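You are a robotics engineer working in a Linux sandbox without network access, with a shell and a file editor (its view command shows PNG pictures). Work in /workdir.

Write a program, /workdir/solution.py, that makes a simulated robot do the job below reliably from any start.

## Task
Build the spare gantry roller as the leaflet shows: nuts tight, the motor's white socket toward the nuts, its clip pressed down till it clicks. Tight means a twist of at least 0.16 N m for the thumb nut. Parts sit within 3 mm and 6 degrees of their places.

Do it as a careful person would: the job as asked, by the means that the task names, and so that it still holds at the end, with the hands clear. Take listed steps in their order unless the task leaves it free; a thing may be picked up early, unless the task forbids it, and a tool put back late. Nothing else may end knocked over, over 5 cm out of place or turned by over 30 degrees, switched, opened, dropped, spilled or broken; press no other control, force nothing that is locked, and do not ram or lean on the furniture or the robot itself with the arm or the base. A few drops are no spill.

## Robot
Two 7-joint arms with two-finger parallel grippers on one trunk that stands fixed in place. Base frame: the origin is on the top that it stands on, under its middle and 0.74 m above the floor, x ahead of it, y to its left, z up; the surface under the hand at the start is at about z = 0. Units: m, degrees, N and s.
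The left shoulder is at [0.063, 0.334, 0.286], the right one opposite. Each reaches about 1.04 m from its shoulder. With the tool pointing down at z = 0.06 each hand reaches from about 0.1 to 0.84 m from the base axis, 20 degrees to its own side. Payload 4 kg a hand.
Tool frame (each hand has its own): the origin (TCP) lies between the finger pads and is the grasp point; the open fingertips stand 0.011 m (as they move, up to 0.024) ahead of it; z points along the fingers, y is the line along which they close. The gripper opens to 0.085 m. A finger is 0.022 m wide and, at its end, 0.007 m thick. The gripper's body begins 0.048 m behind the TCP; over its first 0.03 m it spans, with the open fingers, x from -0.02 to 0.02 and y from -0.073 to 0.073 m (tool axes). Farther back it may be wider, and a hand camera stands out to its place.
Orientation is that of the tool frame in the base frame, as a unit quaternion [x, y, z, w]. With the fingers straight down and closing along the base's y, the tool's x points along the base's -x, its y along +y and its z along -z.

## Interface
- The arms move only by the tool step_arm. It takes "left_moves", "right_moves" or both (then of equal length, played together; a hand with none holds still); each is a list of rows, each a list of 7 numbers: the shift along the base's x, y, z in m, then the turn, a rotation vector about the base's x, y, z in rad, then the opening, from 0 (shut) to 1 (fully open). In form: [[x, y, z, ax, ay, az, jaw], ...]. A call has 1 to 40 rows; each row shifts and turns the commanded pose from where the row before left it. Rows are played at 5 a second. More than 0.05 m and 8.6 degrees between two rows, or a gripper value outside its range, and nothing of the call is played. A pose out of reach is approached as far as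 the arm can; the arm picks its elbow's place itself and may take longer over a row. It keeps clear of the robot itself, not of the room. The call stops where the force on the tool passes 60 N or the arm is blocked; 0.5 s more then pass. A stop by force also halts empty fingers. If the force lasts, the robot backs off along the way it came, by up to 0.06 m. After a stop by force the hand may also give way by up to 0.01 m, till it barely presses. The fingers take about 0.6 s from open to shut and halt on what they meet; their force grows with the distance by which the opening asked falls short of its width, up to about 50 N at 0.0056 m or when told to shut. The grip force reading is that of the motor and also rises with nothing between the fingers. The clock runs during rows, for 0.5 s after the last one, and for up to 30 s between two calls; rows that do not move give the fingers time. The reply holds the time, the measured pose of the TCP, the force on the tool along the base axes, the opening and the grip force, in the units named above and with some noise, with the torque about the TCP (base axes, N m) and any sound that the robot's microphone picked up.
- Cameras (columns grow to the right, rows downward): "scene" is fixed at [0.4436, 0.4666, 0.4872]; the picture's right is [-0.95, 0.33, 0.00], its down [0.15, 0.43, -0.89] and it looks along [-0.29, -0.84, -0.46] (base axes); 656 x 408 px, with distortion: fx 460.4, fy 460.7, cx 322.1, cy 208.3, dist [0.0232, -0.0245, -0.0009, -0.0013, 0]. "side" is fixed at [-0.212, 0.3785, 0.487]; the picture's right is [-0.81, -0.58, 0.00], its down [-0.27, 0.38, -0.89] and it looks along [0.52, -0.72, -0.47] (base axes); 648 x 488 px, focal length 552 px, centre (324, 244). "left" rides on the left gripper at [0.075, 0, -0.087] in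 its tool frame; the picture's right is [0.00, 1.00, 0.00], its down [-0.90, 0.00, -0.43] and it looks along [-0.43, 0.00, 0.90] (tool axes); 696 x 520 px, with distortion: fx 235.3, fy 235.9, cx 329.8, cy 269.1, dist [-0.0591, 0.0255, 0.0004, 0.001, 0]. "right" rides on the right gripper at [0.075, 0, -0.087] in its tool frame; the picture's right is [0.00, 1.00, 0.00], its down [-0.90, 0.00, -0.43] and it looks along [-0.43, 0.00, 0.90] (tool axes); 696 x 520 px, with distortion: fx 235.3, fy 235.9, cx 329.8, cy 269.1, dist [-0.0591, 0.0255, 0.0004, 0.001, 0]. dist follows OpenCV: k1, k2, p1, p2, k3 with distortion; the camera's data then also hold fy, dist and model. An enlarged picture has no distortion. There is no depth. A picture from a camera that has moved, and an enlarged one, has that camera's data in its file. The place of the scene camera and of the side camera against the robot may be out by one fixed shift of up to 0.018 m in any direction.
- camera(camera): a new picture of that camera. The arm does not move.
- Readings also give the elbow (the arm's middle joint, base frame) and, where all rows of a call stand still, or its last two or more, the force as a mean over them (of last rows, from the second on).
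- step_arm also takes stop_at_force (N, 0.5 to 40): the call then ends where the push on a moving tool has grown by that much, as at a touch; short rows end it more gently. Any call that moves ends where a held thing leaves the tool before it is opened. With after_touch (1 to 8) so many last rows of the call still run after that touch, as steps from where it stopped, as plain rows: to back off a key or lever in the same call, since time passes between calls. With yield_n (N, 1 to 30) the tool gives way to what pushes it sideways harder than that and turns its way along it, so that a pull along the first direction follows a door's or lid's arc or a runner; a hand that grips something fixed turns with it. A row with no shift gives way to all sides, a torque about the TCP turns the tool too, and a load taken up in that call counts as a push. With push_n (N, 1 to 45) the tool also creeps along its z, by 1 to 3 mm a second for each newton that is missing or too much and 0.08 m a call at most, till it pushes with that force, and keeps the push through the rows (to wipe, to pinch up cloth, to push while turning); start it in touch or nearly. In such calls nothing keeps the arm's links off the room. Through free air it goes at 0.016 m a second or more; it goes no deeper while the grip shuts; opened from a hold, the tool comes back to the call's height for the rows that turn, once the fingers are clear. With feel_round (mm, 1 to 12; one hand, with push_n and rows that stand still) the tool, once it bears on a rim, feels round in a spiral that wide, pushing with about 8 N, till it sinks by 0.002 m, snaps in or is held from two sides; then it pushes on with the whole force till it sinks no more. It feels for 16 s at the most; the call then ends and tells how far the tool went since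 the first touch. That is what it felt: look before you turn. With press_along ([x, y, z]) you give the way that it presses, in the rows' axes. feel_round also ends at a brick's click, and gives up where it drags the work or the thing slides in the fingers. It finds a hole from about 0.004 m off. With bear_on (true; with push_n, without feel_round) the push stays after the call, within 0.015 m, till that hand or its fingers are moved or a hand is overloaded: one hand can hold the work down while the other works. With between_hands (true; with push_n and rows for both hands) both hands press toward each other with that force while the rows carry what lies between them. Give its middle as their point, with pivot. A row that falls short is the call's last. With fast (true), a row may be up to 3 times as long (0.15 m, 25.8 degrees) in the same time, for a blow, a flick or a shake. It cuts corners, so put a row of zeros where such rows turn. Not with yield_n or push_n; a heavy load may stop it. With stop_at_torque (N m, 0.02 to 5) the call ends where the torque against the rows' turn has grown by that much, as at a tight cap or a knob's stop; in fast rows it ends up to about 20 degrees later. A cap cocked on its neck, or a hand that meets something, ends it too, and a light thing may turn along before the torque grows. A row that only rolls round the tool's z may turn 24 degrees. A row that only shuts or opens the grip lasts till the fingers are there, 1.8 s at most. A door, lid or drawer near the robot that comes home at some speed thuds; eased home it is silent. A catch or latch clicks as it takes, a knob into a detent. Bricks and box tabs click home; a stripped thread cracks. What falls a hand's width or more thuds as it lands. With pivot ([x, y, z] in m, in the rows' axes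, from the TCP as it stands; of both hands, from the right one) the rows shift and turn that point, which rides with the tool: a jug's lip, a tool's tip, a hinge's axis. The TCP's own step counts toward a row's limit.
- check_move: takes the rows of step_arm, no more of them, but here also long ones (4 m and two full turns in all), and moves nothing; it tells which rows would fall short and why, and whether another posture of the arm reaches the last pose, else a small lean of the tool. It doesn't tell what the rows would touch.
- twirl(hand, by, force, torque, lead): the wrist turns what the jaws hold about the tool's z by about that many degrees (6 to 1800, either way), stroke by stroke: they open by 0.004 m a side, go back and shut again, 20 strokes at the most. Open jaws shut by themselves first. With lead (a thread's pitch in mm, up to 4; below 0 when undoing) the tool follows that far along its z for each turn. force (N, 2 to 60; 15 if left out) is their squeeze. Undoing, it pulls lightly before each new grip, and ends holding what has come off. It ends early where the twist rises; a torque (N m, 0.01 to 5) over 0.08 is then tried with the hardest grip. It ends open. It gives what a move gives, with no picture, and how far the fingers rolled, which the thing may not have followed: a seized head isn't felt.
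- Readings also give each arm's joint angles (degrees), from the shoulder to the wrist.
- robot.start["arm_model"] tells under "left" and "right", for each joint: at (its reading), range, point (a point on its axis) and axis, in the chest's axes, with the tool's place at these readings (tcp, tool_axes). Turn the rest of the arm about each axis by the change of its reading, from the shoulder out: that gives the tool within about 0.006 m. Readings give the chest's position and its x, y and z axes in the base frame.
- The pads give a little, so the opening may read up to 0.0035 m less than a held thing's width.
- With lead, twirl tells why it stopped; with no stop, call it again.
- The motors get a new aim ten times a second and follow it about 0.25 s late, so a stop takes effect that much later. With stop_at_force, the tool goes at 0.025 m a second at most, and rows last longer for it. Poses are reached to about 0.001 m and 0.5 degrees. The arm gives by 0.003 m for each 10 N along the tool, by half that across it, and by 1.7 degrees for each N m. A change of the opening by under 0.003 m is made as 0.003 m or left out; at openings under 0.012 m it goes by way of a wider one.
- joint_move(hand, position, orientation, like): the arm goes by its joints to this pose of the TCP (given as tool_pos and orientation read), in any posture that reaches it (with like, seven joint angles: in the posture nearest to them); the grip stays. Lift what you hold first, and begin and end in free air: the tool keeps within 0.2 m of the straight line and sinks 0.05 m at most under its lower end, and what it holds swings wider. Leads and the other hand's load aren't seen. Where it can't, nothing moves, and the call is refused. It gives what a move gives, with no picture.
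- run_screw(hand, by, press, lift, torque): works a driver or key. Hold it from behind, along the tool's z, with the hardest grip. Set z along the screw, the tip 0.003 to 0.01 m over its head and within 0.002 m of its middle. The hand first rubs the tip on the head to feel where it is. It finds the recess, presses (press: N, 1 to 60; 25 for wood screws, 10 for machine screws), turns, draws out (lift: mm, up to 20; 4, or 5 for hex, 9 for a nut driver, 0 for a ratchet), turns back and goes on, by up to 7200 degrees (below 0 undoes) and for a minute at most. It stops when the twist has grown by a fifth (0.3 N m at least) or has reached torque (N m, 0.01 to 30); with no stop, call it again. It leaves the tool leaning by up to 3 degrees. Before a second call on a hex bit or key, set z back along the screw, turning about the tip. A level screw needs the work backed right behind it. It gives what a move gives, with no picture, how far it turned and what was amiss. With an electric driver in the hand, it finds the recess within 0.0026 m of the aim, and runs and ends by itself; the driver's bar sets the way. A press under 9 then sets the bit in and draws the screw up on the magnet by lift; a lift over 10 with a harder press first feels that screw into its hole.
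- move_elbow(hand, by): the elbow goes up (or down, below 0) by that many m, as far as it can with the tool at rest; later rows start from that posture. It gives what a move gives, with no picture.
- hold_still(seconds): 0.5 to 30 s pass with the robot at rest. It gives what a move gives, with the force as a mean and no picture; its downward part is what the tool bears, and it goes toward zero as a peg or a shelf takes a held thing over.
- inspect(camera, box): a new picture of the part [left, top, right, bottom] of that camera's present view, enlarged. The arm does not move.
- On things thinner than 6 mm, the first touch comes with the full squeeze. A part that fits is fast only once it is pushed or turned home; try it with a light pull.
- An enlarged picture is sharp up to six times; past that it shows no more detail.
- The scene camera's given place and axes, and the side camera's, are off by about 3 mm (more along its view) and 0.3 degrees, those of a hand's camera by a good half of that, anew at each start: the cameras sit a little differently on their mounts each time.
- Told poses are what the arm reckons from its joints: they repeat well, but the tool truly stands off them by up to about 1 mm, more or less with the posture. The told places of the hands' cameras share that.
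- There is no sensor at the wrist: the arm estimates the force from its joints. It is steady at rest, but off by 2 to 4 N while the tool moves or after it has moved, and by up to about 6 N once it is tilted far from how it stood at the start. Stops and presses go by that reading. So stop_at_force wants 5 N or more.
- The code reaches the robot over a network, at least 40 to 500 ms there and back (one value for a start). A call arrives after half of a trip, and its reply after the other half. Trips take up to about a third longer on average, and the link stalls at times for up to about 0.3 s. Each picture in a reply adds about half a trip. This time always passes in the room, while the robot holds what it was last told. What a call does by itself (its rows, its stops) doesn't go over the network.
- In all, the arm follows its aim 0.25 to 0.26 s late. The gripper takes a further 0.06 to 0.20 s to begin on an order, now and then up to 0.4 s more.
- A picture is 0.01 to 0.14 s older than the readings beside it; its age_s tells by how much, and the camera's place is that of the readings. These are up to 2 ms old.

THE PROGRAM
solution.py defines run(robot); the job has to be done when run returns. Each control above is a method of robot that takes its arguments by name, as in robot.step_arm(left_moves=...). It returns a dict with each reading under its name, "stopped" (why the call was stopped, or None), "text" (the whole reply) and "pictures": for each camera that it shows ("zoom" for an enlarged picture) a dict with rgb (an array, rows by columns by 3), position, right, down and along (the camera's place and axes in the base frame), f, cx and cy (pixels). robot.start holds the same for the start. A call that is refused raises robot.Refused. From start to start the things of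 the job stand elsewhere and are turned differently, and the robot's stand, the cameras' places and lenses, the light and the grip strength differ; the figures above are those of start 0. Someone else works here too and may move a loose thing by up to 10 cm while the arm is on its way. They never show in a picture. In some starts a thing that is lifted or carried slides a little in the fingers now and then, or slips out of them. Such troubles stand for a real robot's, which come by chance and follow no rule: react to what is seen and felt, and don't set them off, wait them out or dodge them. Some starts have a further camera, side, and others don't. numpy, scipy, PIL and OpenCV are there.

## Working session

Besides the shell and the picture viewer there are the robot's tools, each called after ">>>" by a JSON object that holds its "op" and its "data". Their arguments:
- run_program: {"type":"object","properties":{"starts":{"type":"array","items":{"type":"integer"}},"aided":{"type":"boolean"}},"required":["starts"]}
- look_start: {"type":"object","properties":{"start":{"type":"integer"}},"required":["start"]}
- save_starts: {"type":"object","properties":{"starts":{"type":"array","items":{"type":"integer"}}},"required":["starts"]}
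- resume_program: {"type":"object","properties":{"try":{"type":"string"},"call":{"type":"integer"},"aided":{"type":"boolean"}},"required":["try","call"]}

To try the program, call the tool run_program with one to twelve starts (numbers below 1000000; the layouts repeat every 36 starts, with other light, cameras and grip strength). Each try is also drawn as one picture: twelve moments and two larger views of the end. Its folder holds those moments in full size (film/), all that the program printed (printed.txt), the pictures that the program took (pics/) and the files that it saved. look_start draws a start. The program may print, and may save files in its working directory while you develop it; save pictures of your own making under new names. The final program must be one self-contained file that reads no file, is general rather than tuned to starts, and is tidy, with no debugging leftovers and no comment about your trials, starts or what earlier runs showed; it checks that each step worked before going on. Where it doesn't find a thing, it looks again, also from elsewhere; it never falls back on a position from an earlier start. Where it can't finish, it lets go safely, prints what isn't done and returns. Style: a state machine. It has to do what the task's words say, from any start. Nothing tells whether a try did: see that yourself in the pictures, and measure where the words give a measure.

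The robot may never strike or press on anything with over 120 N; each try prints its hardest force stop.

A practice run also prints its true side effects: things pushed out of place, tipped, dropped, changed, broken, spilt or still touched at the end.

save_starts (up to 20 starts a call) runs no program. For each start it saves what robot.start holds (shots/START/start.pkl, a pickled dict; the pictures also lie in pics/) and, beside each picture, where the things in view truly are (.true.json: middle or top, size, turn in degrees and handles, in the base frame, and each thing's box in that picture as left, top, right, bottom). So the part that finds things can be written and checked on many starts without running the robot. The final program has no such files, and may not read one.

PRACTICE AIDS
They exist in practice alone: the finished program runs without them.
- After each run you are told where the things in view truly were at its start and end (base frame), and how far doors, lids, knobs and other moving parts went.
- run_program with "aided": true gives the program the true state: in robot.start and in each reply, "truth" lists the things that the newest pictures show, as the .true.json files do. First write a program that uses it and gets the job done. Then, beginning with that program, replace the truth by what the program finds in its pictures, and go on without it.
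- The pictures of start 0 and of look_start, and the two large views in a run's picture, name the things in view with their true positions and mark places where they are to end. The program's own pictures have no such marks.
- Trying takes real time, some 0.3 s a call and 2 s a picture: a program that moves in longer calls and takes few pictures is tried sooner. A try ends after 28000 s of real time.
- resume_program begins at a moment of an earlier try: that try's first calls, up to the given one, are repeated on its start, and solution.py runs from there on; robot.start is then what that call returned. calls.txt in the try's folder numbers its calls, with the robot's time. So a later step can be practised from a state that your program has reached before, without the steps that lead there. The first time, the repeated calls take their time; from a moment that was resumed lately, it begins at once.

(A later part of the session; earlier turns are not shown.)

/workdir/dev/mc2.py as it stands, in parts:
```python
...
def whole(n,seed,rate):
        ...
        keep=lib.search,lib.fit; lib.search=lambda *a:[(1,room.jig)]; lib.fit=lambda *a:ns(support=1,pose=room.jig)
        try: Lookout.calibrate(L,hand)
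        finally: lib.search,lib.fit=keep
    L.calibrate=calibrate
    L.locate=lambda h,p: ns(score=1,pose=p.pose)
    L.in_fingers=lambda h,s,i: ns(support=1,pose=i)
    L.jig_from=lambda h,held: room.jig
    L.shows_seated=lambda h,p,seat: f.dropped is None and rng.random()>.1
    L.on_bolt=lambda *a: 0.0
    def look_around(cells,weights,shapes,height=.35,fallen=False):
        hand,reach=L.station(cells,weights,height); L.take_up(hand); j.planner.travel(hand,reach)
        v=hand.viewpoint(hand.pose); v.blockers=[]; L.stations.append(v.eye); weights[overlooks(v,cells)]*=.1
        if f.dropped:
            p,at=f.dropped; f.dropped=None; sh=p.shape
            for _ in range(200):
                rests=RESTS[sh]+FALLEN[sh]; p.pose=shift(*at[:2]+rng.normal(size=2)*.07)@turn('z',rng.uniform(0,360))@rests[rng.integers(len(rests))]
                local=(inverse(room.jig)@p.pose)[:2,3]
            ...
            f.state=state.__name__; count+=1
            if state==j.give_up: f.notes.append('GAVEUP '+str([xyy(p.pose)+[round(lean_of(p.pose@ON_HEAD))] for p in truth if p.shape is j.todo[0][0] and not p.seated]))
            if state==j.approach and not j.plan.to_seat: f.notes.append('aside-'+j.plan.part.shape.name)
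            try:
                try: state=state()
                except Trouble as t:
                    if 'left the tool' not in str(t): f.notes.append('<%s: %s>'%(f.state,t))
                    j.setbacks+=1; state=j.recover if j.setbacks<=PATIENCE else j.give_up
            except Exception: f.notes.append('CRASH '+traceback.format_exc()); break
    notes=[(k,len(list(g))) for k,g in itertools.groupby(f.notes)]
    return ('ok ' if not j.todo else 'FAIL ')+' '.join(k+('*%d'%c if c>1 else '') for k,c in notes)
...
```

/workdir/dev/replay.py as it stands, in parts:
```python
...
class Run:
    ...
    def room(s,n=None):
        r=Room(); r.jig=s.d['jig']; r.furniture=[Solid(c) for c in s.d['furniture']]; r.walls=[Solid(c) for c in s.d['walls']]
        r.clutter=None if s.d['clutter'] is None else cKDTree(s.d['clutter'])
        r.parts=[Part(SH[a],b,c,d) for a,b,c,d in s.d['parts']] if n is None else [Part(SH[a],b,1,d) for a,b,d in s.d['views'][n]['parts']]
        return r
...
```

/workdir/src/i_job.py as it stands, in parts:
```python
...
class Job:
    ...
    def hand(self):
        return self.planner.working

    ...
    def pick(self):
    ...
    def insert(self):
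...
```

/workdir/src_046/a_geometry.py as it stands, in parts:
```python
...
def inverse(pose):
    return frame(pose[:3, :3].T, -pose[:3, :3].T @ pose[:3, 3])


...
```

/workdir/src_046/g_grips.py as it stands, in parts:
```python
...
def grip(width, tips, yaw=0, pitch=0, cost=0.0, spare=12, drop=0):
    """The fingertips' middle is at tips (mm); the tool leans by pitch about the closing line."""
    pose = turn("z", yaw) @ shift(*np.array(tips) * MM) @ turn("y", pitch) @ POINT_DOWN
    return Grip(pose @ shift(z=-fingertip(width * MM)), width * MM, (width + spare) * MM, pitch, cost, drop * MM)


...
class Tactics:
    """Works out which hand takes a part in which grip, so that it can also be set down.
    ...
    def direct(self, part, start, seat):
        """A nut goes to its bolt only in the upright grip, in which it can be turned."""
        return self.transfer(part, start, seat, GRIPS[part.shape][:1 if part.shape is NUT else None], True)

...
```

```bash
cd /workdir; export OMP_NUM_THREADS=1 OPENBLAS_NUM_THREADS=1; (python dev/mc2.py 11 0.06 $(seq 0 2 35) > /tmp/mcA.txt 2>&1 &) ; python dev/mc2.py 11 0.06 $(seq 1 2 35) > /tmp/mcB.txt 2>&1; while pgrep -f "mc2.py 11" >/dev/null; do sleep 5; done; cat /tmp/mcA.txt /tmp/mcB.txt | cut -c1-260
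```

```text
0 FAIL CRASH Traceback (most recent call last):
  File "/workdir/dev/mc2.py", line 63, in whole
    try: state=state()
               ~~~~~^^
  File "/workdir/src/i_job.py", line 398, in verify
    askew = self.lookout.caught(self.hand, part, self.seat)
  File "/workdir/src/h_lookout.py", line 174, in caught
    rough = best_of(fit([view], part.shape, nudged(seat, np.r_[0, 0, rise, lean, 0]), leeway(8, 5, 10, 8),
                        (6, 4, 2.5, 1.5), blockers) for rise in rises for lean in leans)
  File "/workdir/src/f_bench.py", line 142, in best_of
    return max(fits, key=lambda found: found.score)
  File "/workdir/src/h_lookout.py", line 174, in <genexpr>
    rough = best_of(fit([view], part.shape, nudged(seat, np.r_[0, 0, rise, lean, 0]), leeway(8, 5, 10, 8),
                    ~~~^^^^^^^^^^^^^^^^^^^^^^^^^^^^^^^^^^^^^^^^^^^^^^^^^^^^^^^^^^^^^^^^^^^^^^^^^^^^^^^^^^^
                        (6, 4, 2.5, 1.5), blockers) for rise in rises for lean in leans)
                        ^^^^^^^^^^^^^^^^^^^^^^^^^^^
  File "/workdir/src/c_vision.py", line 206, in fit
    points, tangents, weights = shape.edges(pose, view.eye)
                                                  ^^^^^^^^
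AttributeError: 'types.SimpleNamespace' object has no attribute 'eye'
 [8s]
2 FAIL CRASH Traceback (most recent call last):
  File "/workdir/dev/mc2.py", line 63, in whole
    try: state=state()
               ~~~~~^^
  File "/workdir/src/i_job.py", line 398, in verify
    askew = self.lookout.caught(self.hand, part, self.seat)
  File "/workdir/src/h_lookout.py", line 174, in caught
    rough = best_of(fit([view], part.shape, nudged(seat, np.r_[0, 0, rise, lean, 0]), leeway(8, 5, 10, 8),
                        (6, 4, 2.5, 1.5), blockers) for rise in rises for lean in leans)
  File "/workdir/src/f_bench.py", line 142, in best_of
    return max(fits, key=lambda found: found.score)
  File "/workdir/src/h_lookout.py", line 174, in <genexpr>
    rough = best_of(fit([view], part.shape, nudged(seat, np.r_[0, 0, rise, lean, 0]), leeway(8, 5, 10, 8),
                    ~~~^^^^^^^^^^^^^^^^^^^^^^^^^^^^^^^^^^^^^^^^^^^^^^^^^^^^^^^^^^^^^^^^^^^^^^^^^^^^^^^^^^^
                        (6, 4, 2.5, 1.5), blockers) for rise in rises for lean in leans)
                        ^^^^^^^^^^^^^^^^^^^^^^^^^^^
  File "/workdir/src/c_vision.py", line 206, in fit
    points, tangents, weights = shape.edges(pose, view.eye)
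                                                  ^^^^^^^^
AttributeError: 'types.SimpleNamespace' object has no attribute 'eye'
 [54s]
4 FAIL CRASH Traceback (most recent call last):
  File "/workdir/dev/mc2.py", line 63, in whole
    try: state=state()
               ~~~~~^^
  File "/workdir/src/i_job.py", line 398, in verify
    askew = self.lookout.caught(self.hand, part, self.seat)
  File "/workdir/src/h_lookout.py", line 174, in caught
    rough = best_of(fit([view], part.shape, nudged(seat, np.r_[0, 0, rise, lean, 0]), leeway(8, 5, 10, 8),
                        (6, 4, 2.5, 1.5), blockers) for rise in rises for lean in leans)
  File "/workdir/src/f_bench.py", line 142, in best_of
    return max(fits, key=lambda found: found.score)
  File "/workdir/src/h_lookout.py", line 174, in <genexpr>
    rough = best_of(fit([view], part.shape, nudged(seat, np.r_[0, 0, rise, lean, 0]), leeway(8, 5, 10, 8),
                    ~~~^^^^^^^^^^^^^^^^^^^^^^^^^^^^^^^^^^^^^^^^^^^^^^^^^^^^^^^^^^^^^^^^^^^^^^^^^^^^^^^^^^^
                        (6, 4, 2.5, 1.5), blockers) for rise in rises for lean in leans)
                        ^^^^^^^^^^^^^^^^^^^^^^^^^^^
  File "/workdir/src/c_vision.py", line 206, in fit
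    points, tangents, weights = shape.edges(pose, view.eye)
                                                  ^^^^^^^^
AttributeError: 'types.SimpleNamespace' object has no attribute 'eye'
 [2s]
6 FAIL CRASH Traceback (most recent call last):
  File "/workdir/dev/mc2.py", line 63, in whole
    try: state=state()
               ~~~~~^^
  File "/workdir/src/i_job.py", line 398, in verify
    askew = self.lookout.caught(self.hand, part, self.seat)
  File "/workdir/src/h_lookout.py", line 174, in caught
    rough = best_of(fit([view], part.shape, nudged(seat, np.r_[0, 0, rise, lean, 0]), leeway(8, 5, 10, 8),
                        (6, 4, 2.5, 1.5), blockers) for rise in rises for lean in leans)
  File "/workdir/src/f_bench.py", line 142, in best_of
    return max(fits, key=lambda found: found.score)
  File "/workdir/src/h_lookout.py", line 174, in <genexpr>
    rough = best_of(fit([view], part.shape, nudged(seat, np.r_[0, 0, rise, lean, 0]), leeway(8, 5, 10, 8),
                    ~~~^^^^^^^^^^^^^^^^^^^^^^^^^^^^^^^^^^^^^^^^^^^^^^^^^^^^^^^^^^^^^^^^^^^^^^^^^^^^^^^^^^^
                        (6, 4, 2.5, 1.5), blockers) for rise in rises for lean in leans)
                        ^^^^^^^^^^^^^^^^^^^^^^^^^^^
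  File "/workdir/src/c_vision.py", line 206, in fit
    points, tangents, weights = shape.edges(pose, view.eye)
                                                  ^^^^^^^^
AttributeError: 'types.SimpleNamespace' object has no attribute 'eye'
 [9s]
8 FAIL CRASH Traceback (most recent call last):
  File "/workdir/dev/mc2.py", line 63, in whole
    try: state=state()
               ~~~~~^^
  File "/workdir/src/i_job.py", line 398, in verify
    askew = self.lookout.caught(self.hand, part, self.seat)
  File "/workdir/src/h_lookout.py", line 174, in caught
    rough = best_of(fit([view], part.shape, nudged(seat, np.r_[0, 0, rise, lean, 0]), leeway(8, 5, 10, 8),
                        (6, 4, 2.5, 1.5), blockers) for rise in rises for lean in leans)
  File "/workdir/src/f_bench.py", line 142, in best_of
    return max(fits, key=lambda found: found.score)
  File "/workdir/src/h_lookout.py", line 174, in <genexpr>
    rough = best_of(fit([view], part.shape, nudged(seat, np.r_[0, 0, rise, lean, 0]), leeway(8, 5, 10, 8),
                    ~~~^^^^^^^^^^^^^^^^^^^^^^^^^^^^^^^^^^^^^^^^^^^^^^^^^^^^^^^^^^^^^^^^^^^^^^^^^^^^^^^^^^^
                        (6, 4, 2.5, 1.5), blockers) for rise in rises for lean in leans)
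                        ^^^^^^^^^^^^^^^^^^^^^^^^^^^
  File "/workdir/src/c_vision.py", line 206, in fit
    points, tangents, weights = shape.edges(pose, view.eye)
                                                  ^^^^^^^^
AttributeError: 'types.SimpleNamespace' object has no attribute 'eye'
 [2s]
10 FAIL CRASH Traceback (most recent call last):
  File "/workdir/dev/mc2.py", line 63, in whole
    try: state=state()
               ~~~~~^^
  File "/workdir/src/i_job.py", line 398, in verify
    askew = self.lookout.caught(self.hand, part, self.seat)
  File "/workdir/src/h_lookout.py", line 174, in caught
    rough = best_of(fit([view], part.shape, nudged(seat, np.r_[0, 0, rise, lean, 0]), leeway(8, 5, 10, 8),
                        (6, 4, 2.5, 1.5), blockers) for rise in rises for lean in leans)
  File "/workdir/src/f_bench.py", line 142, in best_of
    return max(fits, key=lambda found: found.score)
  File "/workdir/src/h_lookout.py", line 174, in <genexpr>
    rough = best_of(fit([view], part.shape, nudged(seat, np.r_[0, 0, rise, lean, 0]), leeway(8, 5, 10, 8),
                    ~~~^^^^^^^^^^^^^^^^^^^^^^^^^^^^^^^^^^^^^^^^^^^^^^^^^^^^^^^^^^^^^^^^^^^^^^^^^^^^^^^^^^^
                        (6, 4, 2.5, 1.5), blockers) for rise in rises for lean in leans)
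                        ^^^^^^^^^^^^^^^^^^^^^^^^^^^
  File "/workdir/src/c_vision.py", line 206, in fit
    points, tangents, weights = shape.edges(pose, view.eye)
                                                  ^^^^^^^^
AttributeError: 'types.SimpleNamespace' object has no attribute 'eye'
 [22s]
12 FAIL CRASH Traceback (most recent call last):
  File "/workdir/dev/mc2.py", line 63, in whole
    try: state=state()
               ~~~~~^^
  File "/workdir/src/i_job.py", line 398, in verify
    askew = self.lookout.caught(self.hand, part, self.seat)
  File "/workdir/src/h_lookout.py", line 174, in caught
    rough = best_of(fit([view], part.shape, nudged(seat, np.r_[0, 0, rise, lean, 0]), leeway(8, 5, 10, 8),
                        (6, 4, 2.5, 1.5), blockers) for rise in rises for lean in leans)
  File "/workdir/src/f_bench.py", line 142, in best_of
    return max(fits, key=lambda found: found.score)
  File "/workdir/src/h_lookout.py", line 174, in <genexpr>
    rough = best_of(fit([view], part.shape, nudged(seat, np.r_[0, 0, rise, lean, 0]), leeway(8, 5, 10, 8),
                    ~~~^^^^^^^^^^^^^^^^^^^^^^^^^^^^^^^^^^^^^^^^^^^^^^^^^^^^^^^^^^^^^^^^^^^^^^^^^^^^^^^^^^^
                        (6, 4, 2.5, 1.5), blockers) for rise in rises for lean in leans)
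                        ^^^^^^^^^^^^^^^^^^^^^^^^^^^
  File "/workdir/src/c_vision.py", line 206, in fit
    points, tangents, weights = shape.edges(pose, view.eye)
                                                  ^^^^^^^^
AttributeError: 'types.SimpleNamespace' object has no attribute 'eye'
 [3s]
14 FAIL CRASH Traceback (most recent call last):
  File "/workdir/dev/mc2.py", line 63, in whole
    try: state=state()
               ~~~~~^^
  File "/workdir/src/i_job.py", line 398, in verify
    askew = self.lookout.caught(self.hand, part, self.seat)
  File "/workdir/src/h_lookout.py", line 174, in caught
    rough = best_of(fit([view], part.shape, nudged(seat, np.r_[0, 0, rise, lean, 0]), leeway(8, 5, 10, 8),
                        (6, 4, 2.5, 1.5), blockers) for rise in rises for lean in leans)
  File "/workdir/src/f_bench.py", line 142, in best_of
    return max(fits, key=lambda found: found.score)
  File "/workdir/src/h_lookout.py", line 174, in <genexpr>
    rough = best_of(fit([view], part.shape, nudged(seat, np.r_[0, 0, rise, lean, 0]), leeway(8, 5, 10, 8),
                    ~~~^^^^^^^^^^^^^^^^^^^^^^^^^^^^^^^^^^^^^^^^^^^^^^^^^^^^^^^^^^^^^^^^^^^^^^^^^^^^^^^^^^^
                        (6, 4, 2.5, 1.5), blockers) for rise in rises for lean in leans)
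                        ^^^^^^^^^^^^^^^^^^^^^^^^^^^
  File "/workdir/src/c_vision.py", line 206, in fit
    points, tangents, weights = shape.edges(pose, view.eye)
                                                  ^^^^^^^^
AttributeError: 'types.SimpleNamespace' object has no attribute 'eye'
 [4s]
16 FAIL CRASH Traceback (most recent call last):
  File "/workdir/dev/mc2.py", line 63, in whole
    try: state=state()
               ~~~~~^^
  File "/workdir/src/i_job.py", line 398, in verify
    askew = self.lookout.caught(self.hand, part, self.seat)
  File "/workdir/src/h_lookout.py", line 174, in caught
    rough = best_of(fit([view], part.shape, nudged(seat, np.r_[0, 0, rise, lean, 0]), leeway(8, 5, 10, 8),
                        (6, 4, 2.5, 1.5), blockers) for rise in rises for lean in leans)
  File "/workdir/src/f_bench.py", line 142, in best_of
    return max(fits, key=lambda found: found.score)
  File "/workdir/src/h_lookout.py", line 174, in <genexpr>
    rough = best_of(fit([view], part.shape, nudged(seat, np.r_[0, 0, rise, lean, 0]), leeway(8, 5, 10, 8),
                    ~~~^^^^^^^^^^^^^^^^^^^^^^^^^^^^^^^^^^^^^^^^^^^^^^^^^^^^^^^^^^^^^^^^^^^^^^^^^^^^^^^^^^^
                        (6, 4, 2.5, 1.5), blockers) for rise in rises for lean in leans)
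                        ^^^^^^^^^^^^^^^^^^^^^^^^^^^
  File "/workdir/src/c_vision.py", line 206, in fit
    points, tangents, weights = shape.edges(pose, view.eye)
                                                  ^^^^^^^^
AttributeError: 'types.SimpleNamespace' object has no attribute 'eye'
 [31s]
18 ok aside-nut [34s]
20 ok aside-nut*2 aside-clip drop-clip [63s]
22 FAIL CRASH Traceback (most recent call last):
  File "/workdir/dev/mc2.py", line 63, in whole
    try: state=state()
               ~~~~~^^
  File "/workdir/src/i_job.py", line 398, in verify
    askew = self.lookout.caught(self.hand, part, self.seat)
  File "/workdir/src/h_lookout.py", line 174, in caught
    rough = best_of(fit([view], part.shape, nudged(seat, np.r_[0, 0, rise, lean, 0]), leeway(8, 5, 10, 8),
                        (6, 4, 2.5, 1.5), blockers) for rise in rises for lean in leans)
  File "/workdir/src/f_bench.py", line 142, in best_of
    return max(fits, key=lambda found: found.score)
  File "/workdir/src/h_lookout.py", line 174, in <genexpr>
    rough = best_of(fit([view], part.shape, nudged(seat, np.r_[0, 0, rise, lean, 0]), leeway(8, 5, 10, 8),
                    ~~~^^^^^^^^^^^^^^^^^^^^^^^^^^^^^^^^^^^^^^^^^^^^^^^^^^^^^^^^^^^^^^^^^^^^^^^^^^^^^^^^^^^
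                        (6, 4, 2.5, 1.5), blockers) for rise in rises for lean in leans)
                        ^^^^^^^^^^^^^^^^^^^^^^^^^^^
  File "/workdir/src/c_vision.py", line 206, in fit
    points, tangents, weights = shape.edges(pose, view.eye)
                                                  ^^^^^^^^
AttributeError: 'types.SimpleNamespace' object has no attribute 'eye'
 [6s]
24 FAIL CRASH Traceback (most recent call last):
  File "/workdir/dev/mc2.py", line 63, in whole
    try: state=state()
               ~~~~~^^
  File "/workdir/src/i_job.py", line 398, in verify
    askew = self.lookout.caught(self.hand, part, self.seat)
  File "/workdir/src/h_lookout.py", line 174, in caught
    rough = best_of(fit([view], part.shape, nudged(seat, np.r_[0, 0, rise, lean, 0]), leeway(8, 5, 10, 8),
                        (6, 4, 2.5, 1.5), blockers) for rise in rises for lean in leans)
  File "/workdir/src/f_bench.py", line 142, in best_of
    return max(fits, key=lambda found: found.score)
  File "/workdir/src/h_lookout.py", line 174, in <genexpr>
    rough = best_of(fit([view], part.shape, nudged(seat, np.r_[0, 0, rise, lean, 0]), leeway(8, 5, 10, 8),
                    ~~~^^^^^^^^^^^^^^^^^^^^^^^^^^^^^^^^^^^^^^^^^^^^^^^^^^^^^^^^^^^^^^^^^^^^^^^^^^^^^^^^^^^
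                        (6, 4, 2.5, 1.5), blockers) for rise in rises for lean in leans)
                        ^^^^^^^^^^^^^^^^^^^^^^^^^^^
  File "/workdir/src/c_vision.py", line 206, in fit
    points, tangents, weights = shape.edges(pose, view.eye)
                                                  ^^^^^^^^
AttributeError: 'types.SimpleNamespace' object has no attribute 'eye'
 [2s]
26 FAIL CRASH Traceback (most recent call last):
  File "/workdir/dev/mc2.py", line 63, in whole
    try: state=state()
               ~~~~~^^
  File "/workdir/src/i_job.py", line 398, in verify
    askew = self.lookout.caught(self.hand, part, self.seat)
  File "/workdir/src/h_lookout.py", line 174, in caught
    rough = best_of(fit([view], part.shape, nudged(seat, np.r_[0, 0, rise, lean, 0]), leeway(8, 5, 10, 8),
                        (6, 4, 2.5, 1.5), blockers) for rise in rises for lean in leans)
  File "/workdir/src/f_bench.py", line 142, in best_of
    return max(fits, key=lambda found: found.score)
  File "/workdir/src/h_lookout.py", line 174, in <genexpr>
    rough = best_of(fit([view], part.shape, nudged(seat, np.r_[0, 0, rise, lean, 0]), leeway(8, 5, 10, 8),
                    ~~~^^^^^^^^^^^^^^^^^^^^^^^^^^^^^^^^^^^^^^^^^^^^^^^^^^^^^^^^^^^^^^^^^^^^^^^^^^^^^^^^^^^
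                        (6, 4, 2.5, 1.5), blockers) for rise in rises for lean in leans)
< truncated lines 249-332 >
...^^^^^^^^^^^^^^^^^^^^^^^^^^^^^^^^^^^^^^^^^^^^^^^^^^^^^^^^^^^^^^^^^^^^^^^^^^^^^
                        (6, 4, 2.5, 1.5), blockers) for rise in rises for lean in leans)
                        ^^^^^^^^^^^^^^^^^^^^^^^^^^^
  File "/workdir/src/c_vision.py", line 206, in fit
    points, tangents, weights = shape.edges(pose, view.eye)
                                                  ^^^^^^^^
AttributeError: 'types.SimpleNamespace' object has no attribute 'eye'
 [16s]
3 FAIL CRASH Traceback (most recent call last):
  File "/workdir/dev/mc2.py", line 63, in whole
    try: state=state()
               ~~~~~^^
  File "/workdir/src/i_job.py", line 398, in verify
    askew = self.lookout.caught(self.hand, part, self.seat)
  File "/workdir/src/h_lookout.py", line 174, in caught
    rough = best_of(fit([view], part.shape, nudged(seat, np.r_[0, 0, rise, lean, 0]), leeway(8, 5, 10, 8),
                        (6, 4, 2.5, 1.5), blockers) for rise in rises for lean in leans)
  File "/workdir/src/f_bench.py", line 142, in best_of
    return max(fits, key=lambda found: found.score)
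  File "/workdir/src/h_lookout.py", line 174, in <genexpr>
    rough = best_of(fit([view], part.shape, nudged(seat, np.r_[0, 0, rise, lean, 0]), leeway(8, 5, 10, 8),
                    ~~~^^^^^^^^^^^^^^^^^^^^^^^^^^^^^^^^^^^^^^^^^^^^^^^^^^^^^^^^^^^^^^^^^^^^^^^^^^^^^^^^^^^
                        (6, 4, 2.5, 1.5), blockers) for rise in rises for lean in leans)
                        ^^^^^^^^^^^^^^^^^^^^^^^^^^^
  File "/workdir/src/c_vision.py", line 206, in fit
    points, tangents, weights = shape.edges(pose, view.eye)
                                                  ^^^^^^^^
AttributeError: 'types.SimpleNamespace' object has no attribute 'eye'
 [9s]
5 FAIL CRASH Traceback (most recent call last):
  File "/workdir/dev/mc2.py", line 63, in whole
    try: state=state()
               ~~~~~^^
  File "/workdir/src/i_job.py", line 398, in verify
    askew = self.lookout.caught(self.hand, part, self.seat)
  File "/workdir/src/h_lookout.py", line 174, in caught
    rough = best_of(fit([view], part.shape, nudged(seat, np.r_[0, 0, rise, lean, 0]), leeway(8, 5, 10, 8),
                        (6, 4, 2.5, 1.5), blockers) for rise in rises for lean in leans)
  File "/workdir/src/f_bench.py", line 142, in best_of
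    return max(fits, key=lambda found: found.score)
  File "/workdir/src/h_lookout.py", line 174, in <genexpr>
    rough = best_of(fit([view], part.shape, nudged(seat, np.r_[0, 0, rise, lean, 0]), leeway(8, 5, 10, 8),
                    ~~~^^^^^^^^^^^^^^^^^^^^^^^^^^^^^^^^^^^^^^^^^^^^^^^^^^^^^^^^^^^^^^^^^^^^^^^^^^^^^^^^^^^
                        (6, 4, 2.5, 1.5), blockers) for rise in rises for lean in leans)
                        ^^^^^^^^^^^^^^^^^^^^^^^^^^^
  File "/workdir/src/c_vision.py", line 206, in fit
    points, tangents, weights = shape.edges(pose, view.eye)
                                                  ^^^^^^^^
AttributeError: 'types.SimpleNamespace' object has no attribute 'eye'
 [8s]
7 FAIL CRASH Traceback (most recent call last):
  File "/workdir/dev/mc2.py", line 63, in whole
    try: state=state()
               ~~~~~^^
  File "/workdir/src/i_job.py", line 398, in verify
    askew = self.lookout.caught(self.hand, part, self.seat)
  File "/workdir/src/h_lookout.py", line 174, in caught
    rough = best_of(fit([view], part.shape, nudged(seat, np.r_[0, 0, rise, lean, 0]), leeway(8, 5, 10, 8),
                        (6, 4, 2.5, 1.5), blockers) for rise in rises for lean in leans)
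  File "/workdir/src/f_bench.py", line 142, in best_of
    return max(fits, key=lambda found: found.score)
  File "/workdir/src/h_lookout.py", line 174, in <genexpr>
    rough = best_of(fit([view], part.shape, nudged(seat, np.r_[0, 0, rise, lean, 0]), leeway(8, 5, 10, 8),
                    ~~~^^^^^^^^^^^^^^^^^^^^^^^^^^^^^^^^^^^^^^^^^^^^^^^^^^^^^^^^^^^^^^^^^^^^^^^^^^^^^^^^^^^
                        (6, 4, 2.5, 1.5), blockers) for rise in rises for lean in leans)
                        ^^^^^^^^^^^^^^^^^^^^^^^^^^^
  File "/workdir/src/c_vision.py", line 206, in fit
    points, tangents, weights = shape.edges(pose, view.eye)
                                                  ^^^^^^^^
AttributeError: 'types.SimpleNamespace' object has no attribute 'eye'
 [9s]
9 FAIL <verify: the nut is not on its seat>*12 GAVEUP [[228.5, -30.0, 67.1, 165.0, 0.0, 0]] [28s]
11 ok aside-nut*2 aside-clip [44s]
13 FAIL CRASH Traceback (most recent call last):
  File "/workdir/dev/mc2.py", line 63, in whole
    try: state=state()
               ~~~~~^^
  File "/workdir/src/i_job.py", line 398, in verify
    askew = self.lookout.caught(self.hand, part, self.seat)
  File "/workdir/src/h_lookout.py", line 174, in caught
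    rough = best_of(fit([view], part.shape, nudged(seat, np.r_[0, 0, rise, lean, 0]), leeway(8, 5, 10, 8),
                        (6, 4, 2.5, 1.5), blockers) for rise in rises for lean in leans)
  File "/workdir/src/f_bench.py", line 142, in best_of
    return max(fits, key=lambda found: found.score)
  File "/workdir/src/h_lookout.py", line 174, in <genexpr>
    rough = best_of(fit([view], part.shape, nudged(seat, np.r_[0, 0, rise, lean, 0]), leeway(8, 5, 10, 8),
                    ~~~^^^^^^^^^^^^^^^^^^^^^^^^^^^^^^^^^^^^^^^^^^^^^^^^^^^^^^^^^^^^^^^^^^^^^^^^^^^^^^^^^^^
                        (6, 4, 2.5, 1.5), blockers) for rise in rises for lean in leans)
                        ^^^^^^^^^^^^^^^^^^^^^^^^^^^
  File "/workdir/src/c_vision.py", line 206, in fit
    points, tangents, weights = shape.edges(pose, view.eye)
                                                  ^^^^^^^^
AttributeError: 'types.SimpleNamespace' object has no attribute 'eye'
 [10s]
15 ok aside-clip [31s]
17 FAIL drop-wheel aside-wheel drop-wheel <verify: the nut is not on its seat>*11 GAVEUP [[505.0, -74.0, 9.0, -102.2, 0.0, 0], [336.0, -167.0, 9.0, 21.1, 0.0, 0], [280.0, 212.0, 67.1, 180.0, 0.0, 0]] [39s]
19 ok aside-nut drop-nut aside-nut*2 aside-clip [102s]
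21 FAIL CRASH Traceback (most recent call last):
  File "/workdir/dev/mc2.py", line 63, in whole
    try: state=state()
               ~~~~~^^
  File "/workdir/src/i_job.py", line 398, in verify
    askew = self.lookout.caught(self.hand, part, self.seat)
  File "/workdir/src/h_lookout.py", line 174, in caught
    rough = best_of(fit([view], part.shape, nudged(seat, np.r_[0, 0, rise, lean, 0]), leeway(8, 5, 10, 8),
                        (6, 4, 2.5, 1.5), blockers) for rise in rises for lean in leans)
  File "/workdir/src/f_bench.py", line 142, in best_of
    return max(fits, key=lambda found: found.score)
  File "/workdir/src/h_lookout.py", line 174, in <genexpr>
    rough = best_of(fit([view], part.shape, nudged(seat, np.r_[0, 0, rise, lean, 0]), leeway(8, 5, 10, 8),
                    ~~~^^^^^^^^^^^^^^^^^^^^^^^^^^^^^^^^^^^^^^^^^^^^^^^^^^^^^^^^^^^^^^^^^^^^^^^^^^^^^^^^^^^
                        (6, 4, 2.5, 1.5), blockers) for rise in rises for lean in leans)
                        ^^^^^^^^^^^^^^^^^^^^^^^^^^^
  File "/workdir/src/c_vision.py", line 206, in fit
    points, tangents, weights = shape.edges(pose, view.eye)
                                                  ^^^^^^^^
AttributeError: 'types.SimpleNamespace' object has no attribute 'eye'
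 [5s]
23 FAIL CRASH Traceback (most recent call last):
  File "/workdir/dev/mc2.py", line 63, in whole
    try: state=state()
               ~~~~~^^
  File "/workdir/src/i_job.py", line 398, in verify
    askew = self.lookout.caught(self.hand, part, self.seat)
  File "/workdir/src/h_lookout.py", line 174, in caught
    rough = best_of(fit([view], part.shape, nudged(seat, np.r_[0, 0, rise, lean, 0]), leeway(8, 5, 10, 8),
                        (6, 4, 2.5, 1.5), blockers) for rise in rises for lean in leans)
  File "/workdir/src/f_bench.py", line 142, in best_of
    return max(fits, key=lambda found: found.score)
  File "/workdir/src/h_lookout.py", line 174, in <genexpr>
    rough = best_of(fit([view], part.shape, nudged(seat, np.r_[0, 0, rise, lean, 0]), leeway(8, 5, 10, 8),
                    ~~~^^^^^^^^^^^^^^^^^^^^^^^^^^^^^^^^^^^^^^^^^^^^^^^^^^^^^^^^^^^^^^^^^^^^^^^^^^^^^^^^^^^
                        (6, 4, 2.5, 1.5), blockers) for rise in rises for lean in leans)
                        ^^^^^^^^^^^^^^^^^^^^^^^^^^^
  File "/workdir/src/c_vision.py", line 206, in fit
    points, tangents, weights = shape.edges(pose, view.eye)
                                                  ^^^^^^^^
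AttributeError: 'types.SimpleNamespace' object has no attribute 'eye'
 [8s]
25 FAIL CRASH Traceback (most recent call last):
  File "/workdir/dev/mc2.py", line 63, in whole
    try: state=state()
               ~~~~~^^
  File "/workdir/src/i_job.py", line 398, in verify
    askew = self.lookout.caught(self.hand, part, self.seat)
  File "/workdir/src/h_lookout.py", line 174, in caught
    rough = best_of(fit([view], part.shape, nudged(seat, np.r_[0, 0, rise, lean, 0]), leeway(8, 5, 10, 8),
                        (6, 4, 2.5, 1.5), blockers) for rise in rises for lean in leans)
  File "/workdir/src/f_bench.py", line 142, in best_of
    return max(fits, key=lambda found: found.score)
  File "/workdir/src/h_lookout.py", line 174, in <genexpr>
    rough = best_of(fit([view], part.shape, nudged(seat, np.r_[0, 0, rise, lean, 0]), leeway(8, 5, 10, 8),
                    ~~~^^^^^^^^^^^^^^^^^^^^^^^^^^^^^^^^^^^^^^^^^^^^^^^^^^^^^^^^^^^^^^^^^^^^^^^^^^^^^^^^^^^
                        (6, 4, 2.5, 1.5), blockers) for rise in rises for lean in leans)
                        ^^^^^^^^^^^^^^^^^^^^^^^^^^^
  File "/workdir/src/c_vision.py", line 206, in fit
    points, tangents, weights = shape.edges(pose, view.eye)
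                                                  ^^^^^^^^
AttributeError: 'types.SimpleNamespace' object has no attribute 'eye'
 [28s]
27 ok aside-clip [27s]
29 FAIL CRASH Traceback (most recent call last):
  File "/workdir/dev/mc2.py", line 63, in whole
    try: state=state()
               ~~~~~^^
  File "/workdir/src/i_job.py", line 398, in verify
    askew = self.lookout.caught(self.hand, part, self.seat)
  File "/workdir/src/h_lookout.py", line 174, in caught
    rough = best_of(fit([view], part.shape, nudged(seat, np.r_[0, 0, rise, lean, 0]), leeway(8, 5, 10, 8),
                        (6, 4, 2.5, 1.5), blockers) for rise in rises for lean in leans)
  File "/workdir/src/f_bench.py", line 142, in best_of
    return max(fits, key=lambda found: found.score)
  File "/workdir/src/h_lookout.py", line 174, in <genexpr>
    rough = best_of(fit([view], part.shape, nudged(seat, np.r_[0, 0, rise, lean, 0]), leeway(8, 5, 10, 8),
                    ~~~^^^^^^^^^^^^^^^^^^^^^^^^^^^^^^^^^^^^^^^^^^^^^^^^^^^^^^^^^^^^^^^^^^^^^^^^^^^^^^^^^^^
                        (6, 4, 2.5, 1.5), blockers) for rise in rises for lean in leans)
                        ^^^^^^^^^^^^^^^^^^^^^^^^^^^
  File "/workdir/src/c_vision.py", line 206, in fit
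    points, tangents, weights = shape.edges(pose, view.eye)
                                                  ^^^^^^^^
AttributeError: 'types.SimpleNamespace' object has no attribute 'eye'
 [17s]
31 FAIL CRASH Traceback (most recent call last):
  File "/workdir/dev/mc2.py", line 63, in whole
    try: state=state()
               ~~~~~^^
  File "/workdir/src/i_job.py", line 398, in verify
    askew = self.lookout.caught(self.hand, part, self.seat)
  File "/workdir/src/h_lookout.py", line 174, in caught
    rough = best_of(fit([view], part.shape, nudged(seat, np.r_[0, 0, rise, lean, 0]), leeway(8, 5, 10, 8),
                        (6, 4, 2.5, 1.5), blockers) for rise in rises for lean in leans)
  File "/workdir/src/f_bench.py", line 142, in best_of
    return max(fits, key=lambda found: found.score)
  File "/workdir/src/h_lookout.py", line 174, in <genexpr>
    rough = best_of(fit([view], part.shape, nudged(seat, np.r_[0, 0, rise, lean, 0]), leeway(8, 5, 10, 8),
                    ~~~^^^^^^^^^^^^^^^^^^^^^^^^^^^^^^^^^^^^^^^^^^^^^^^^^^^^^^^^^^^^^^^^^^^^^^^^^^^^^^^^^^^
                        (6, 4, 2.5, 1.5), blockers) for rise in rises for lean in leans)
                        ^^^^^^^^^^^^^^^^^^^^^^^^^^^
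  File "/workdir/src/c_vision.py", line 206, in fit
    points, tangents, weights = shape.edges(pose, view.eye)
                                                  ^^^^^^^^
AttributeError: 'types.SimpleNamespace' object has no attribute 'eye'
 [20s]
33 FAIL CRASH Traceback (most recent call last):
  File "/workdir/dev/mc2.py", line 63, in whole
    try: state=state()
               ~~~~~^^
  File "/workdir/src/i_job.py", line 398, in verify
    askew = self.lookout.caught(self.hand, part, self.seat)
  File "/workdir/src/h_lookout.py", line 174, in caught
    rough = best_of(fit([view], part.shape, nudged(seat, np.r_[0, 0, rise, lean, 0]), leeway(8, 5, 10, 8),
                        (6, 4, 2.5, 1.5), blockers) for rise in rises for lean in leans)
  File "/workdir/src/f_bench.py", line 142, in best_of
    return max(fits, key=lambda found: found.score)
  File "/workdir/src/h_lookout.py", line 174, in <genexpr>
    rough = best_of(fit([view], part.shape, nudged(seat, np.r_[0, 0, rise, lean, 0]), leeway(8, 5, 10, 8),
                    ~~~^^^^^^^^^^^^^^^^^^^^^^^^^^^^^^^^^^^^^^^^^^^^^^^^^^^^^^^^^^^^^^^^^^^^^^^^^^^^^^^^^^^
                        (6, 4, 2.5, 1.5), blockers) for rise in rises for lean in leans)
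                        ^^^^^^^^^^^^^^^^^^^^^^^^^^^
  File "/workdir/src/c_vision.py", line 206, in fit
    points, tangents, weights = shape.edges(pose, view.eye)
                                                  ^^^^^^^^
AttributeError: 'types.SimpleNamespace' object has no attribute 'eye'
 [5s]
35 FAIL CRASH Traceback (most recent call last):
  File "/workdir/dev/mc2.py", line 63, in whole
    try: state=state()
               ~~~~~^^
  File "/workdir/src/i_job.py", line 398, in verify
    askew = self.lookout.caught(self.hand, part, self.seat)
  File "/workdir/src/h_lookout.py", line 174, in caught
    rough = best_of(fit([view], part.shape, nudged(seat, np.r_[0, 0, rise, lean, 0]), leeway(8, 5, 10, 8),
                        (6, 4, 2.5, 1.5), blockers) for rise in rises for lean in leans)
  File "/workdir/src/f_bench.py", line 142, in best_of
    return max(fits, key=lambda found: found.score)
  File "/workdir/src/h_lookout.py", line 174, in <genexpr>
    rough = best_of(fit([view], part.shape, nudged(seat, np.r_[0, 0, rise, lean, 0]), leeway(8, 5, 10, 8),
                    ~~~^^^^^^^^^^^^^^^^^^^^^^^^^^^^^^^^^^^^^^^^^^^^^^^^^^^^^^^^^^^^^^^^^^^^^^^^^^^^^^^^^^^
                        (6, 4, 2.5, 1.5), blockers) for rise in rises for lean in leans)
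                        ^^^^^^^^^^^^^^^^^^^^^^^^^^^
  File "/workdir/src/c_vision.py", line 206, in fit
    points, tangents, weights = shape.edges(pose, view.eye)
                                                  ^^^^^^^^
AttributeError: 'types.SimpleNamespace' object has no attribute 'eye'
 [13s]
```

```bash
cd /workdir && python - <<'E'
s=open('dev/mc2.py').read()
s=s.replace("L.on_bolt=lambda *a: 0.0","L.on_bolt=lambda *a: None if f.dropped else 0.0\n    L.caught=lambda *a: None")
s=s.replace("'CRASH '+traceback.format_exc()","'CRASH '+' '.join(traceback.format_exc().split('\\n')[-5:])[-220:]")
open('dev/mc2.py','w').write(s)
E
export OMP_NUM_THREADS=1 OPENBLAS_NUM_THREADS=1; (python dev/mc2.py 11 0.06 $(seq 0 2 35) > /tmp/mcA.txt 2>&1 &) ; python dev/mc2.py 11 0.06 $(seq 1 2 35) > /tmp/mcB.txt 2>&1; sleep 1; while pgrep -f "python dev/mc2.py 11 0.06 0" >/dev/null; do sleep 5; done; cat /tmp/mcA.txt /tmp/mcB.txt | cut -c1-230 | head -40
```

```text
Still running in the background as job /tmp/bash_jobs.1000/058ee5250553 (pid 3911).
```

```bash
cat /tmp/bash_jobs.1000/058ee5250553/stdout | head -40
```

```text
0 ok <verify: the spacer is not on its seat> drop-spacer <verify: the wheel is not on its seat> drop-wheel <verify: the wheel is not on its seat> drop-wheel <verify: the wheel is not on its seat> drop-wheel aside-spacer <verify: t
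2 ok <verify: the motor is not on its seat> drop-motor aside-motor <verify: the motor is not on its seat> drop-motor [67s]
4 ok <verify: the idler is not on its seat> drop-idler aside-idler <verify: the spacer is not on its seat> drop-spacer aside-spacer <choose: no way to take the spacer> aside-motor aside-nut aside-clip <verify: the clip is not on i
6 ok <verify: the plate is not on its seat> drop-plate <choose: no way to take the plate> aside-nut aside-clip [29s]
8 ok <verify: the idler is not on its seat> drop-idler aside-nut <approach: no clear route for the right arm> aside-nut <bring: no clear route for the right arm>*2 aside-clip [78s]
10 FAIL <verify: the plate is not on its seat> drop-plate <choose: no way to take the plate>*11 GAVEUP [[112.2, -32.9, 8.2, 78.4, 0.0, 0]] [39s]
12 ok <verify: the spacer is not on its seat> drop-spacer <verify: the spacer is not on its seat> drop-spacer <verify: the spacer is not on its seat> drop-spacer aside-nut [44s]
14 ok <verify: the spacer is not on its seat> drop-spacer ARMS approach -11 ARMS approach -24 ARMS approach -21 ARMS approach -18 ARMS approach -15 ARMS approach -12 ARMS approach -9 ARMS pick -9*2 ARMS pick -15 aside-clip [30s]
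16 ok <verify: the spacer is not on its seat> drop-spacer <verify: the nut is not on its seat>*2 <revisit: the nut is off its bolt> drop-nut aside-nut*9 aside-clip <verify: the clip is not on its seat> drop-clip [78s]
18 ok aside-nut [31s]
20 ok aside-nut*2 aside-clip drop-clip [58s]
22 ok <verify: the wheel is not on its seat> drop-wheel ARMS bring -4 <verify: the nut is not on its seat>*2 <revisit: the nut is off its bolt> drop-nut aside-nut*2 aside-clip [46s]
24 ok <verify: the idler is not on its seat> drop-idler <verify: the spacer is not on its seat> drop-spacer aside-spacer drop-nut aside-nut*2 drop-nut aside-clip [47s]
26 ok <verify: the wheel is not on its seat> drop-wheel aside-motor aside-clip [28s]
28 ok <verify: the idler is not on its seat> drop-idler aside-idler <verify: the spacer is not on its seat> drop-spacer aside-spacer aside-nut [70s]
30 ok <verify: the spacer is not on its seat> drop-spacer <verify: the spacer is not on its seat> drop-spacer aside-motor [30s]
32 FAIL <verify: the idler is not on its seat> drop-idler aside-idler aside-nut*2 drop-nut aside-nut*12 GAVEUP [[220.0, 70.0, 13.6, 140.2, 90.0, 90]] [80s]
34 ok aside-nut <verify: the nut is not on its seat>*2 <revisit: the nut is off its bolt> drop-nut aside-nut*2 [63s]
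1 ok <verify: the spacer is not on its seat> drop-spacer aside-spacer <verify: the spacer is not on its seat> drop-spacer <verify: the nut is not on its seat>*2 <revisit: the nut is off its bolt> drop-nut aside-nut <verify: the nu
3 FAIL <verify: the spacer is not on its seat> drop-spacer <verify: the spacer is not on its seat> drop-spacer aside-spacer*13 GAVEUP [[373.5, -115.6, 7.5, -81.7, 90.0, 90]] [90s]
5 FAIL <verify: the wheel is not on its seat> drop-wheel <verify: the motor is not on its seat> drop-motor <choose: no way to take the motor>*11 GAVEUP [[426.3, -107.2, 48.0, -4.8, 180.0, 180]] [90s]
7 ok <verify: the plate is not on its seat> drop-plate <choose: no way to take the nut> aside-motor aside-nut [45s]
9 FAIL <verify: the nut is not on its seat>*2 <revisit: the nut is off its bolt> drop-nut aside-nut drop-motor <choose: no way to take the motor>*12 GAVEUP [[77.6, -244.3, 21.0, -113.7, 90.0, 90]] [69s]
11 ok aside-nut*2 aside-clip [41s]
13 FAIL <verify: the wheel is not on its seat> drop-wheel aside-nut <choose: no way to take the motor>*13 GAVEUP [[18.0, -241.0, 28.0, -160.2, 0.0, 0]] [60s]
15 ok aside-clip [28s]
17 FAIL drop-wheel aside-wheel drop-wheel <verify: the nut is not on its seat>*3 <revisit: the nut is off its bolt> drop-nut aside-nut*2 drop-nut aside-nut*11 GAVEUP [[391.2, 165.7, 13.6, -98.7, 90.0, 90]] [71s]
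19 ok aside-nut drop-nut aside-nut*2 aside-clip [98s]
21 ok <verify: the spacer is not on its seat> drop-spacer aside-spacer <verify: the plate is not on its seat> drop-plate aside-nut [34s]
23 FAIL <verify: the spacer is not on its seat> drop-spacer aside-nut*13 GAVEUP [[570.8, -236.3, 9.0, 119.1, 0.0, 0]] [78s]
25 ok <verify: the spacer is not on its seat> drop-spacer aside-spacer aside-plate aside-nut aside-clip [58s]
27 ok aside-clip [27s]
29 ok <verify: the plate is not on its seat> drop-plate aside-nut*2 <verify: the motor is not on its seat> drop-motor aside-motor aside-clip [51s]
31 ok <verify: the wheel is not on its seat> drop-wheel <verify: the spacer is not on its seat> drop-spacer aside-nut [65s]
33 ok <verify: the wheel is not on its seat> drop-wheel <verify: the spacer is not on its seat> drop-spacer <verify: the plate is not on its seat> drop-plate <approach: no clear route for the right arm> drop-nut aside-nut*3 drop-n
35 ok <verify: the spacer is not on its seat> drop-spacer aside-plate aside-nut <verify: the nut is not on its seat>*2 <revisit: the nut is off its bolt> drop-nut aside-nut aside-clip [81s]
```

```bash
cd /workdir && cat > /tmp/dbg.py <<'E'
import sys; sys.path.insert(0,'/workdir/dev')
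from mc2 import *
import mc2, lib
orig=Tactics.choose; n=[0]
def choose(self,parts,seat):
    p=orig(self,parts,seat)
    if p is not None and not p.to_seat:
        n[0]+=1
        d=self.direct(p.part,p.part.pose,seat)
        if n[0]<9: print(p.part.shape.name,xyy(p.part.pose),'->',xyy(p.place.tool@inverse(p.grip.pose)),p.hand.name,p.grip.pitch,'cost',round(p.cost),'direct',d and (round(d.cost),round(d.pick.cost),round(d.place.cost),d.hand.name),'seat',xyy(seat)[:2],'tried',len(self.room.tried),file=sys.stderr)
    return p
Tactics.choose=choose
print(whole(int(sys.argv[1]),11,0.06)[:60])
E
export OMP_NUM_THREADS=1 OPENBLAS_NUM_THREADS=1; (for s in 23 3; do python /tmp/dbg.py $s; done > /tmp/a.txt 2>&1 &); for s in 32 17; do python /tmp/dbg.py $s; done > /tmp/b.txt 2>&1; sleep 25; cat /tmp/a.txt /tmp/b.txt | cut -c1-220
```

```text
nut [570.8, -236.3, 9.0, 119.1, 0.0] -> [538.5, -249.7, 9.0, 119.1, 0.0] right 0 cost 184 direct None seat [228.5, -30.0] tried 0
nut [570.8, -236.3, 9.0, 119.1, 0.0] -> [538.5, -249.7, 9.0, 119.1, 0.0] right 0 cost 184 direct None seat [228.5, -30.0] tried 1
nut [570.8, -236.3, 9.0, 119.1, 0.0] -> [538.5, -249.7, 9.0, 119.1, 0.0] right 0 cost 193 direct None seat [228.5, -30.0] tried 2
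nut [570.8, -236.3, 9.0, 119.1, 0.0] -> [538.5, -249.7, 9.0, 119.1, 0.0] right 0 cost 199 direct None seat [228.5, -30.0] tried 3
nut [570.8, -236.3, 9.0, 119.1, 0.0] -> [538.5, -249.7, 9.0, 119.1, 0.0] right 0 cost 208 direct None seat [228.5, -30.0] tried 4
nut [570.8, -236.3, 9.0, 119.1, 0.0] -> [538.5, -249.7, 9.0, 119.1, 0.0] right 0 cost 214 direct None seat [228.5, -30.0] tried 5
nut [570.8, -236.3, 9.0, 119.1, 0.0] -> [538.5, -249.7, 9.0, 119.1, 0.0] right 0 cost 223 direct None seat [228.5, -30.0] tried 6
nut [570.8, -236.3, 9.0, 119.1, 0.0] -> [538.5, -249.7, 9.0, 119.1, 0.0] right 0 cost 229 direct None seat [228.5, -30.0] tried 7
FAIL <verify: the spacer is not on its seat> drop-spacer asi
spacer [373.5, -115.6, 7.5, -81.7, 90.0] -> [405.8, -102.2, 7.5, -81.7, 90.0] right 0 cost 166 direct None seat [228.5, -30.0] tried 0
spacer [373.5, -115.6, 7.5, -81.7, 90.0] -> [405.8, -102.2, 7.5, -81.7, 90.0] right 0 cost 167 direct None seat [228.5, -30.0] tried 1
spacer [373.5, -115.6, 7.5, -81.7, 90.0] -> [405.8, -102.2, 7.5, -81.7, 90.0] right 0 cost 166 direct None seat [228.5, -30.0] tried 2
spacer [373.5, -115.6, 7.5, -81.7, 90.0] -> [405.8, -102.2, 7.5, -81.7, 90.0] right 0 cost 166 direct None seat [228.5, -30.0] tried 3
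spacer [373.5, -115.6, 7.5, -81.7, 90.0] -> [405.8, -102.2, 7.5, -81.7, 90.0] right 0 cost 168 direct None seat [228.5, -30.0] tried 4
spacer [373.5, -115.6, 7.5, -81.7, 90.0] -> [405.8, -102.2, 7.5, -81.7, 90.0] right 0 cost 168 direct None seat [228.5, -30.0] tried 5
spacer [373.5, -115.6, 7.5, -81.7, 90.0] -> [405.8, -102.2, 7.5, -81.7, 90.0] right 0 cost 168 direct None seat [228.5, -30.0] tried 6
spacer [373.5, -115.6, 7.5, -81.7, 90.0] -> [405.8, -102.2, 7.5, -81.7, 90.0] right 0 cost 168 direct None seat [228.5, -30.0] tried 7
FAIL <verify: the spacer is not on its seat> drop-spacer <ve
idler [396.4, -321.9, 8.4, -172.2, 90.0] -> [440.0, 90.0, 8.4, 135.0, 90.0] right 0 cost 66 direct None seat [306.3, -244.0] tried 0
nut [128.7, -250.8, 9.0, -71.6, 0.0] -> [180.0, -50.0, 9.0, -165.0, 0.0] right -45 cost 48 direct None seat [280.0, -272.0] tried 0
nut [137.0, -351.0, 9.0, -72.0, 0.0] -> [300.0, -30.0, 9.0, 105.0, 0.0] right 45 cost 61 direct None seat [228.5, -230.0] tried 0
nut [305.9, -86.1, 9.0, 156.2, 180.0] -> [220.0, 70.0, 13.6, 140.2, 90.0] right -135 cost 124 direct None seat [228.5, -230.0] tried 2
nut [220.0, 70.0, 13.6, 140.2, 90.0] -> [255.0, 70.0, 13.6, 140.2, 90.0] right 0 cost 160 direct None seat [228.5, -230.0] tried 4
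nut [220.0, 70.0, 13.6, 140.2, 90.0] -> [255.0, 70.0, 13.6, 140.2, 90.0] right 0 cost 160 direct None seat [228.5, -230.0] tried 5
nut [220.0, 70.0, 13.6, 140.2, 90.0] -> [255.0, 70.0, 13.6, 140.2, 90.0] right 0 cost 161 direct None seat [228.5, -230.0] tried 6
nut [220.0, 70.0, 13.6, 140.2, 90.0] -> [255.0, 70.0, 13.6, 140.2, 90.0] right 0 cost 162 direct None seat [228.5, -230.0] tried 7
FAIL <verify: the idler is not on its seat> drop-idler aside
wheel [173.2, 235.2, 17.0, 91.9, 90.0] -> [420.0, 210.0, 17.0, 90.0, 90.0] right 0 cost 66 direct None seat [228.5, 170.0] tried 0
nut [363.3, 315.9, 9.0, -30.0, 180.0] -> [420.0, 190.0, 13.6, -129.8, 90.0] left -135 cost 125 direct None seat [228.5, 170.0] tried 0
nut [420.0, 190.0, 13.6, -129.8, 90.0] -> [420.0, 30.0, 9.0, 75.0, 0.0] left 45 cost 57 direct None seat [228.5, 170.0] tried 2
nut [391.2, 165.7, 13.6, -98.7, 90.0] -> [426.2, 165.7, 13.6, -98.7, 90.0] left 0 cost 160 direct None seat [228.5, 170.0] tried 4
nut [391.2, 165.7, 13.6, -98.7, 90.0] -> [426.2, 165.7, 13.6, -98.7, 90.0] left 0 cost 160 direct None seat [228.5, 170.0] tried 5
nut [391.2, 165.7, 13.6, -98.7, 90.0] -> [426.2, 165.7, 13.6, -98.7, 90.0] left 0 cost 161 direct None seat [228.5, 170.0] tried 6
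nut [391.2, 165.7, 13.6, -98.7, 90.0] -> [426.2, 165.7, 13.6, -98.7, 90.0] left 0 cost 161 direct None seat [228.5, 170.0] tried 7
nut [391.2, 165.7, 13.6, -98.7, 90.0] -> [426.2, 165.7, 13.6, -98.7, 90.0] left 0 cost 161 direct None seat [228.5, 170.0] tried 8
FAIL drop-wheel aside-wheel drop-wheel <verify: the nut is n
```

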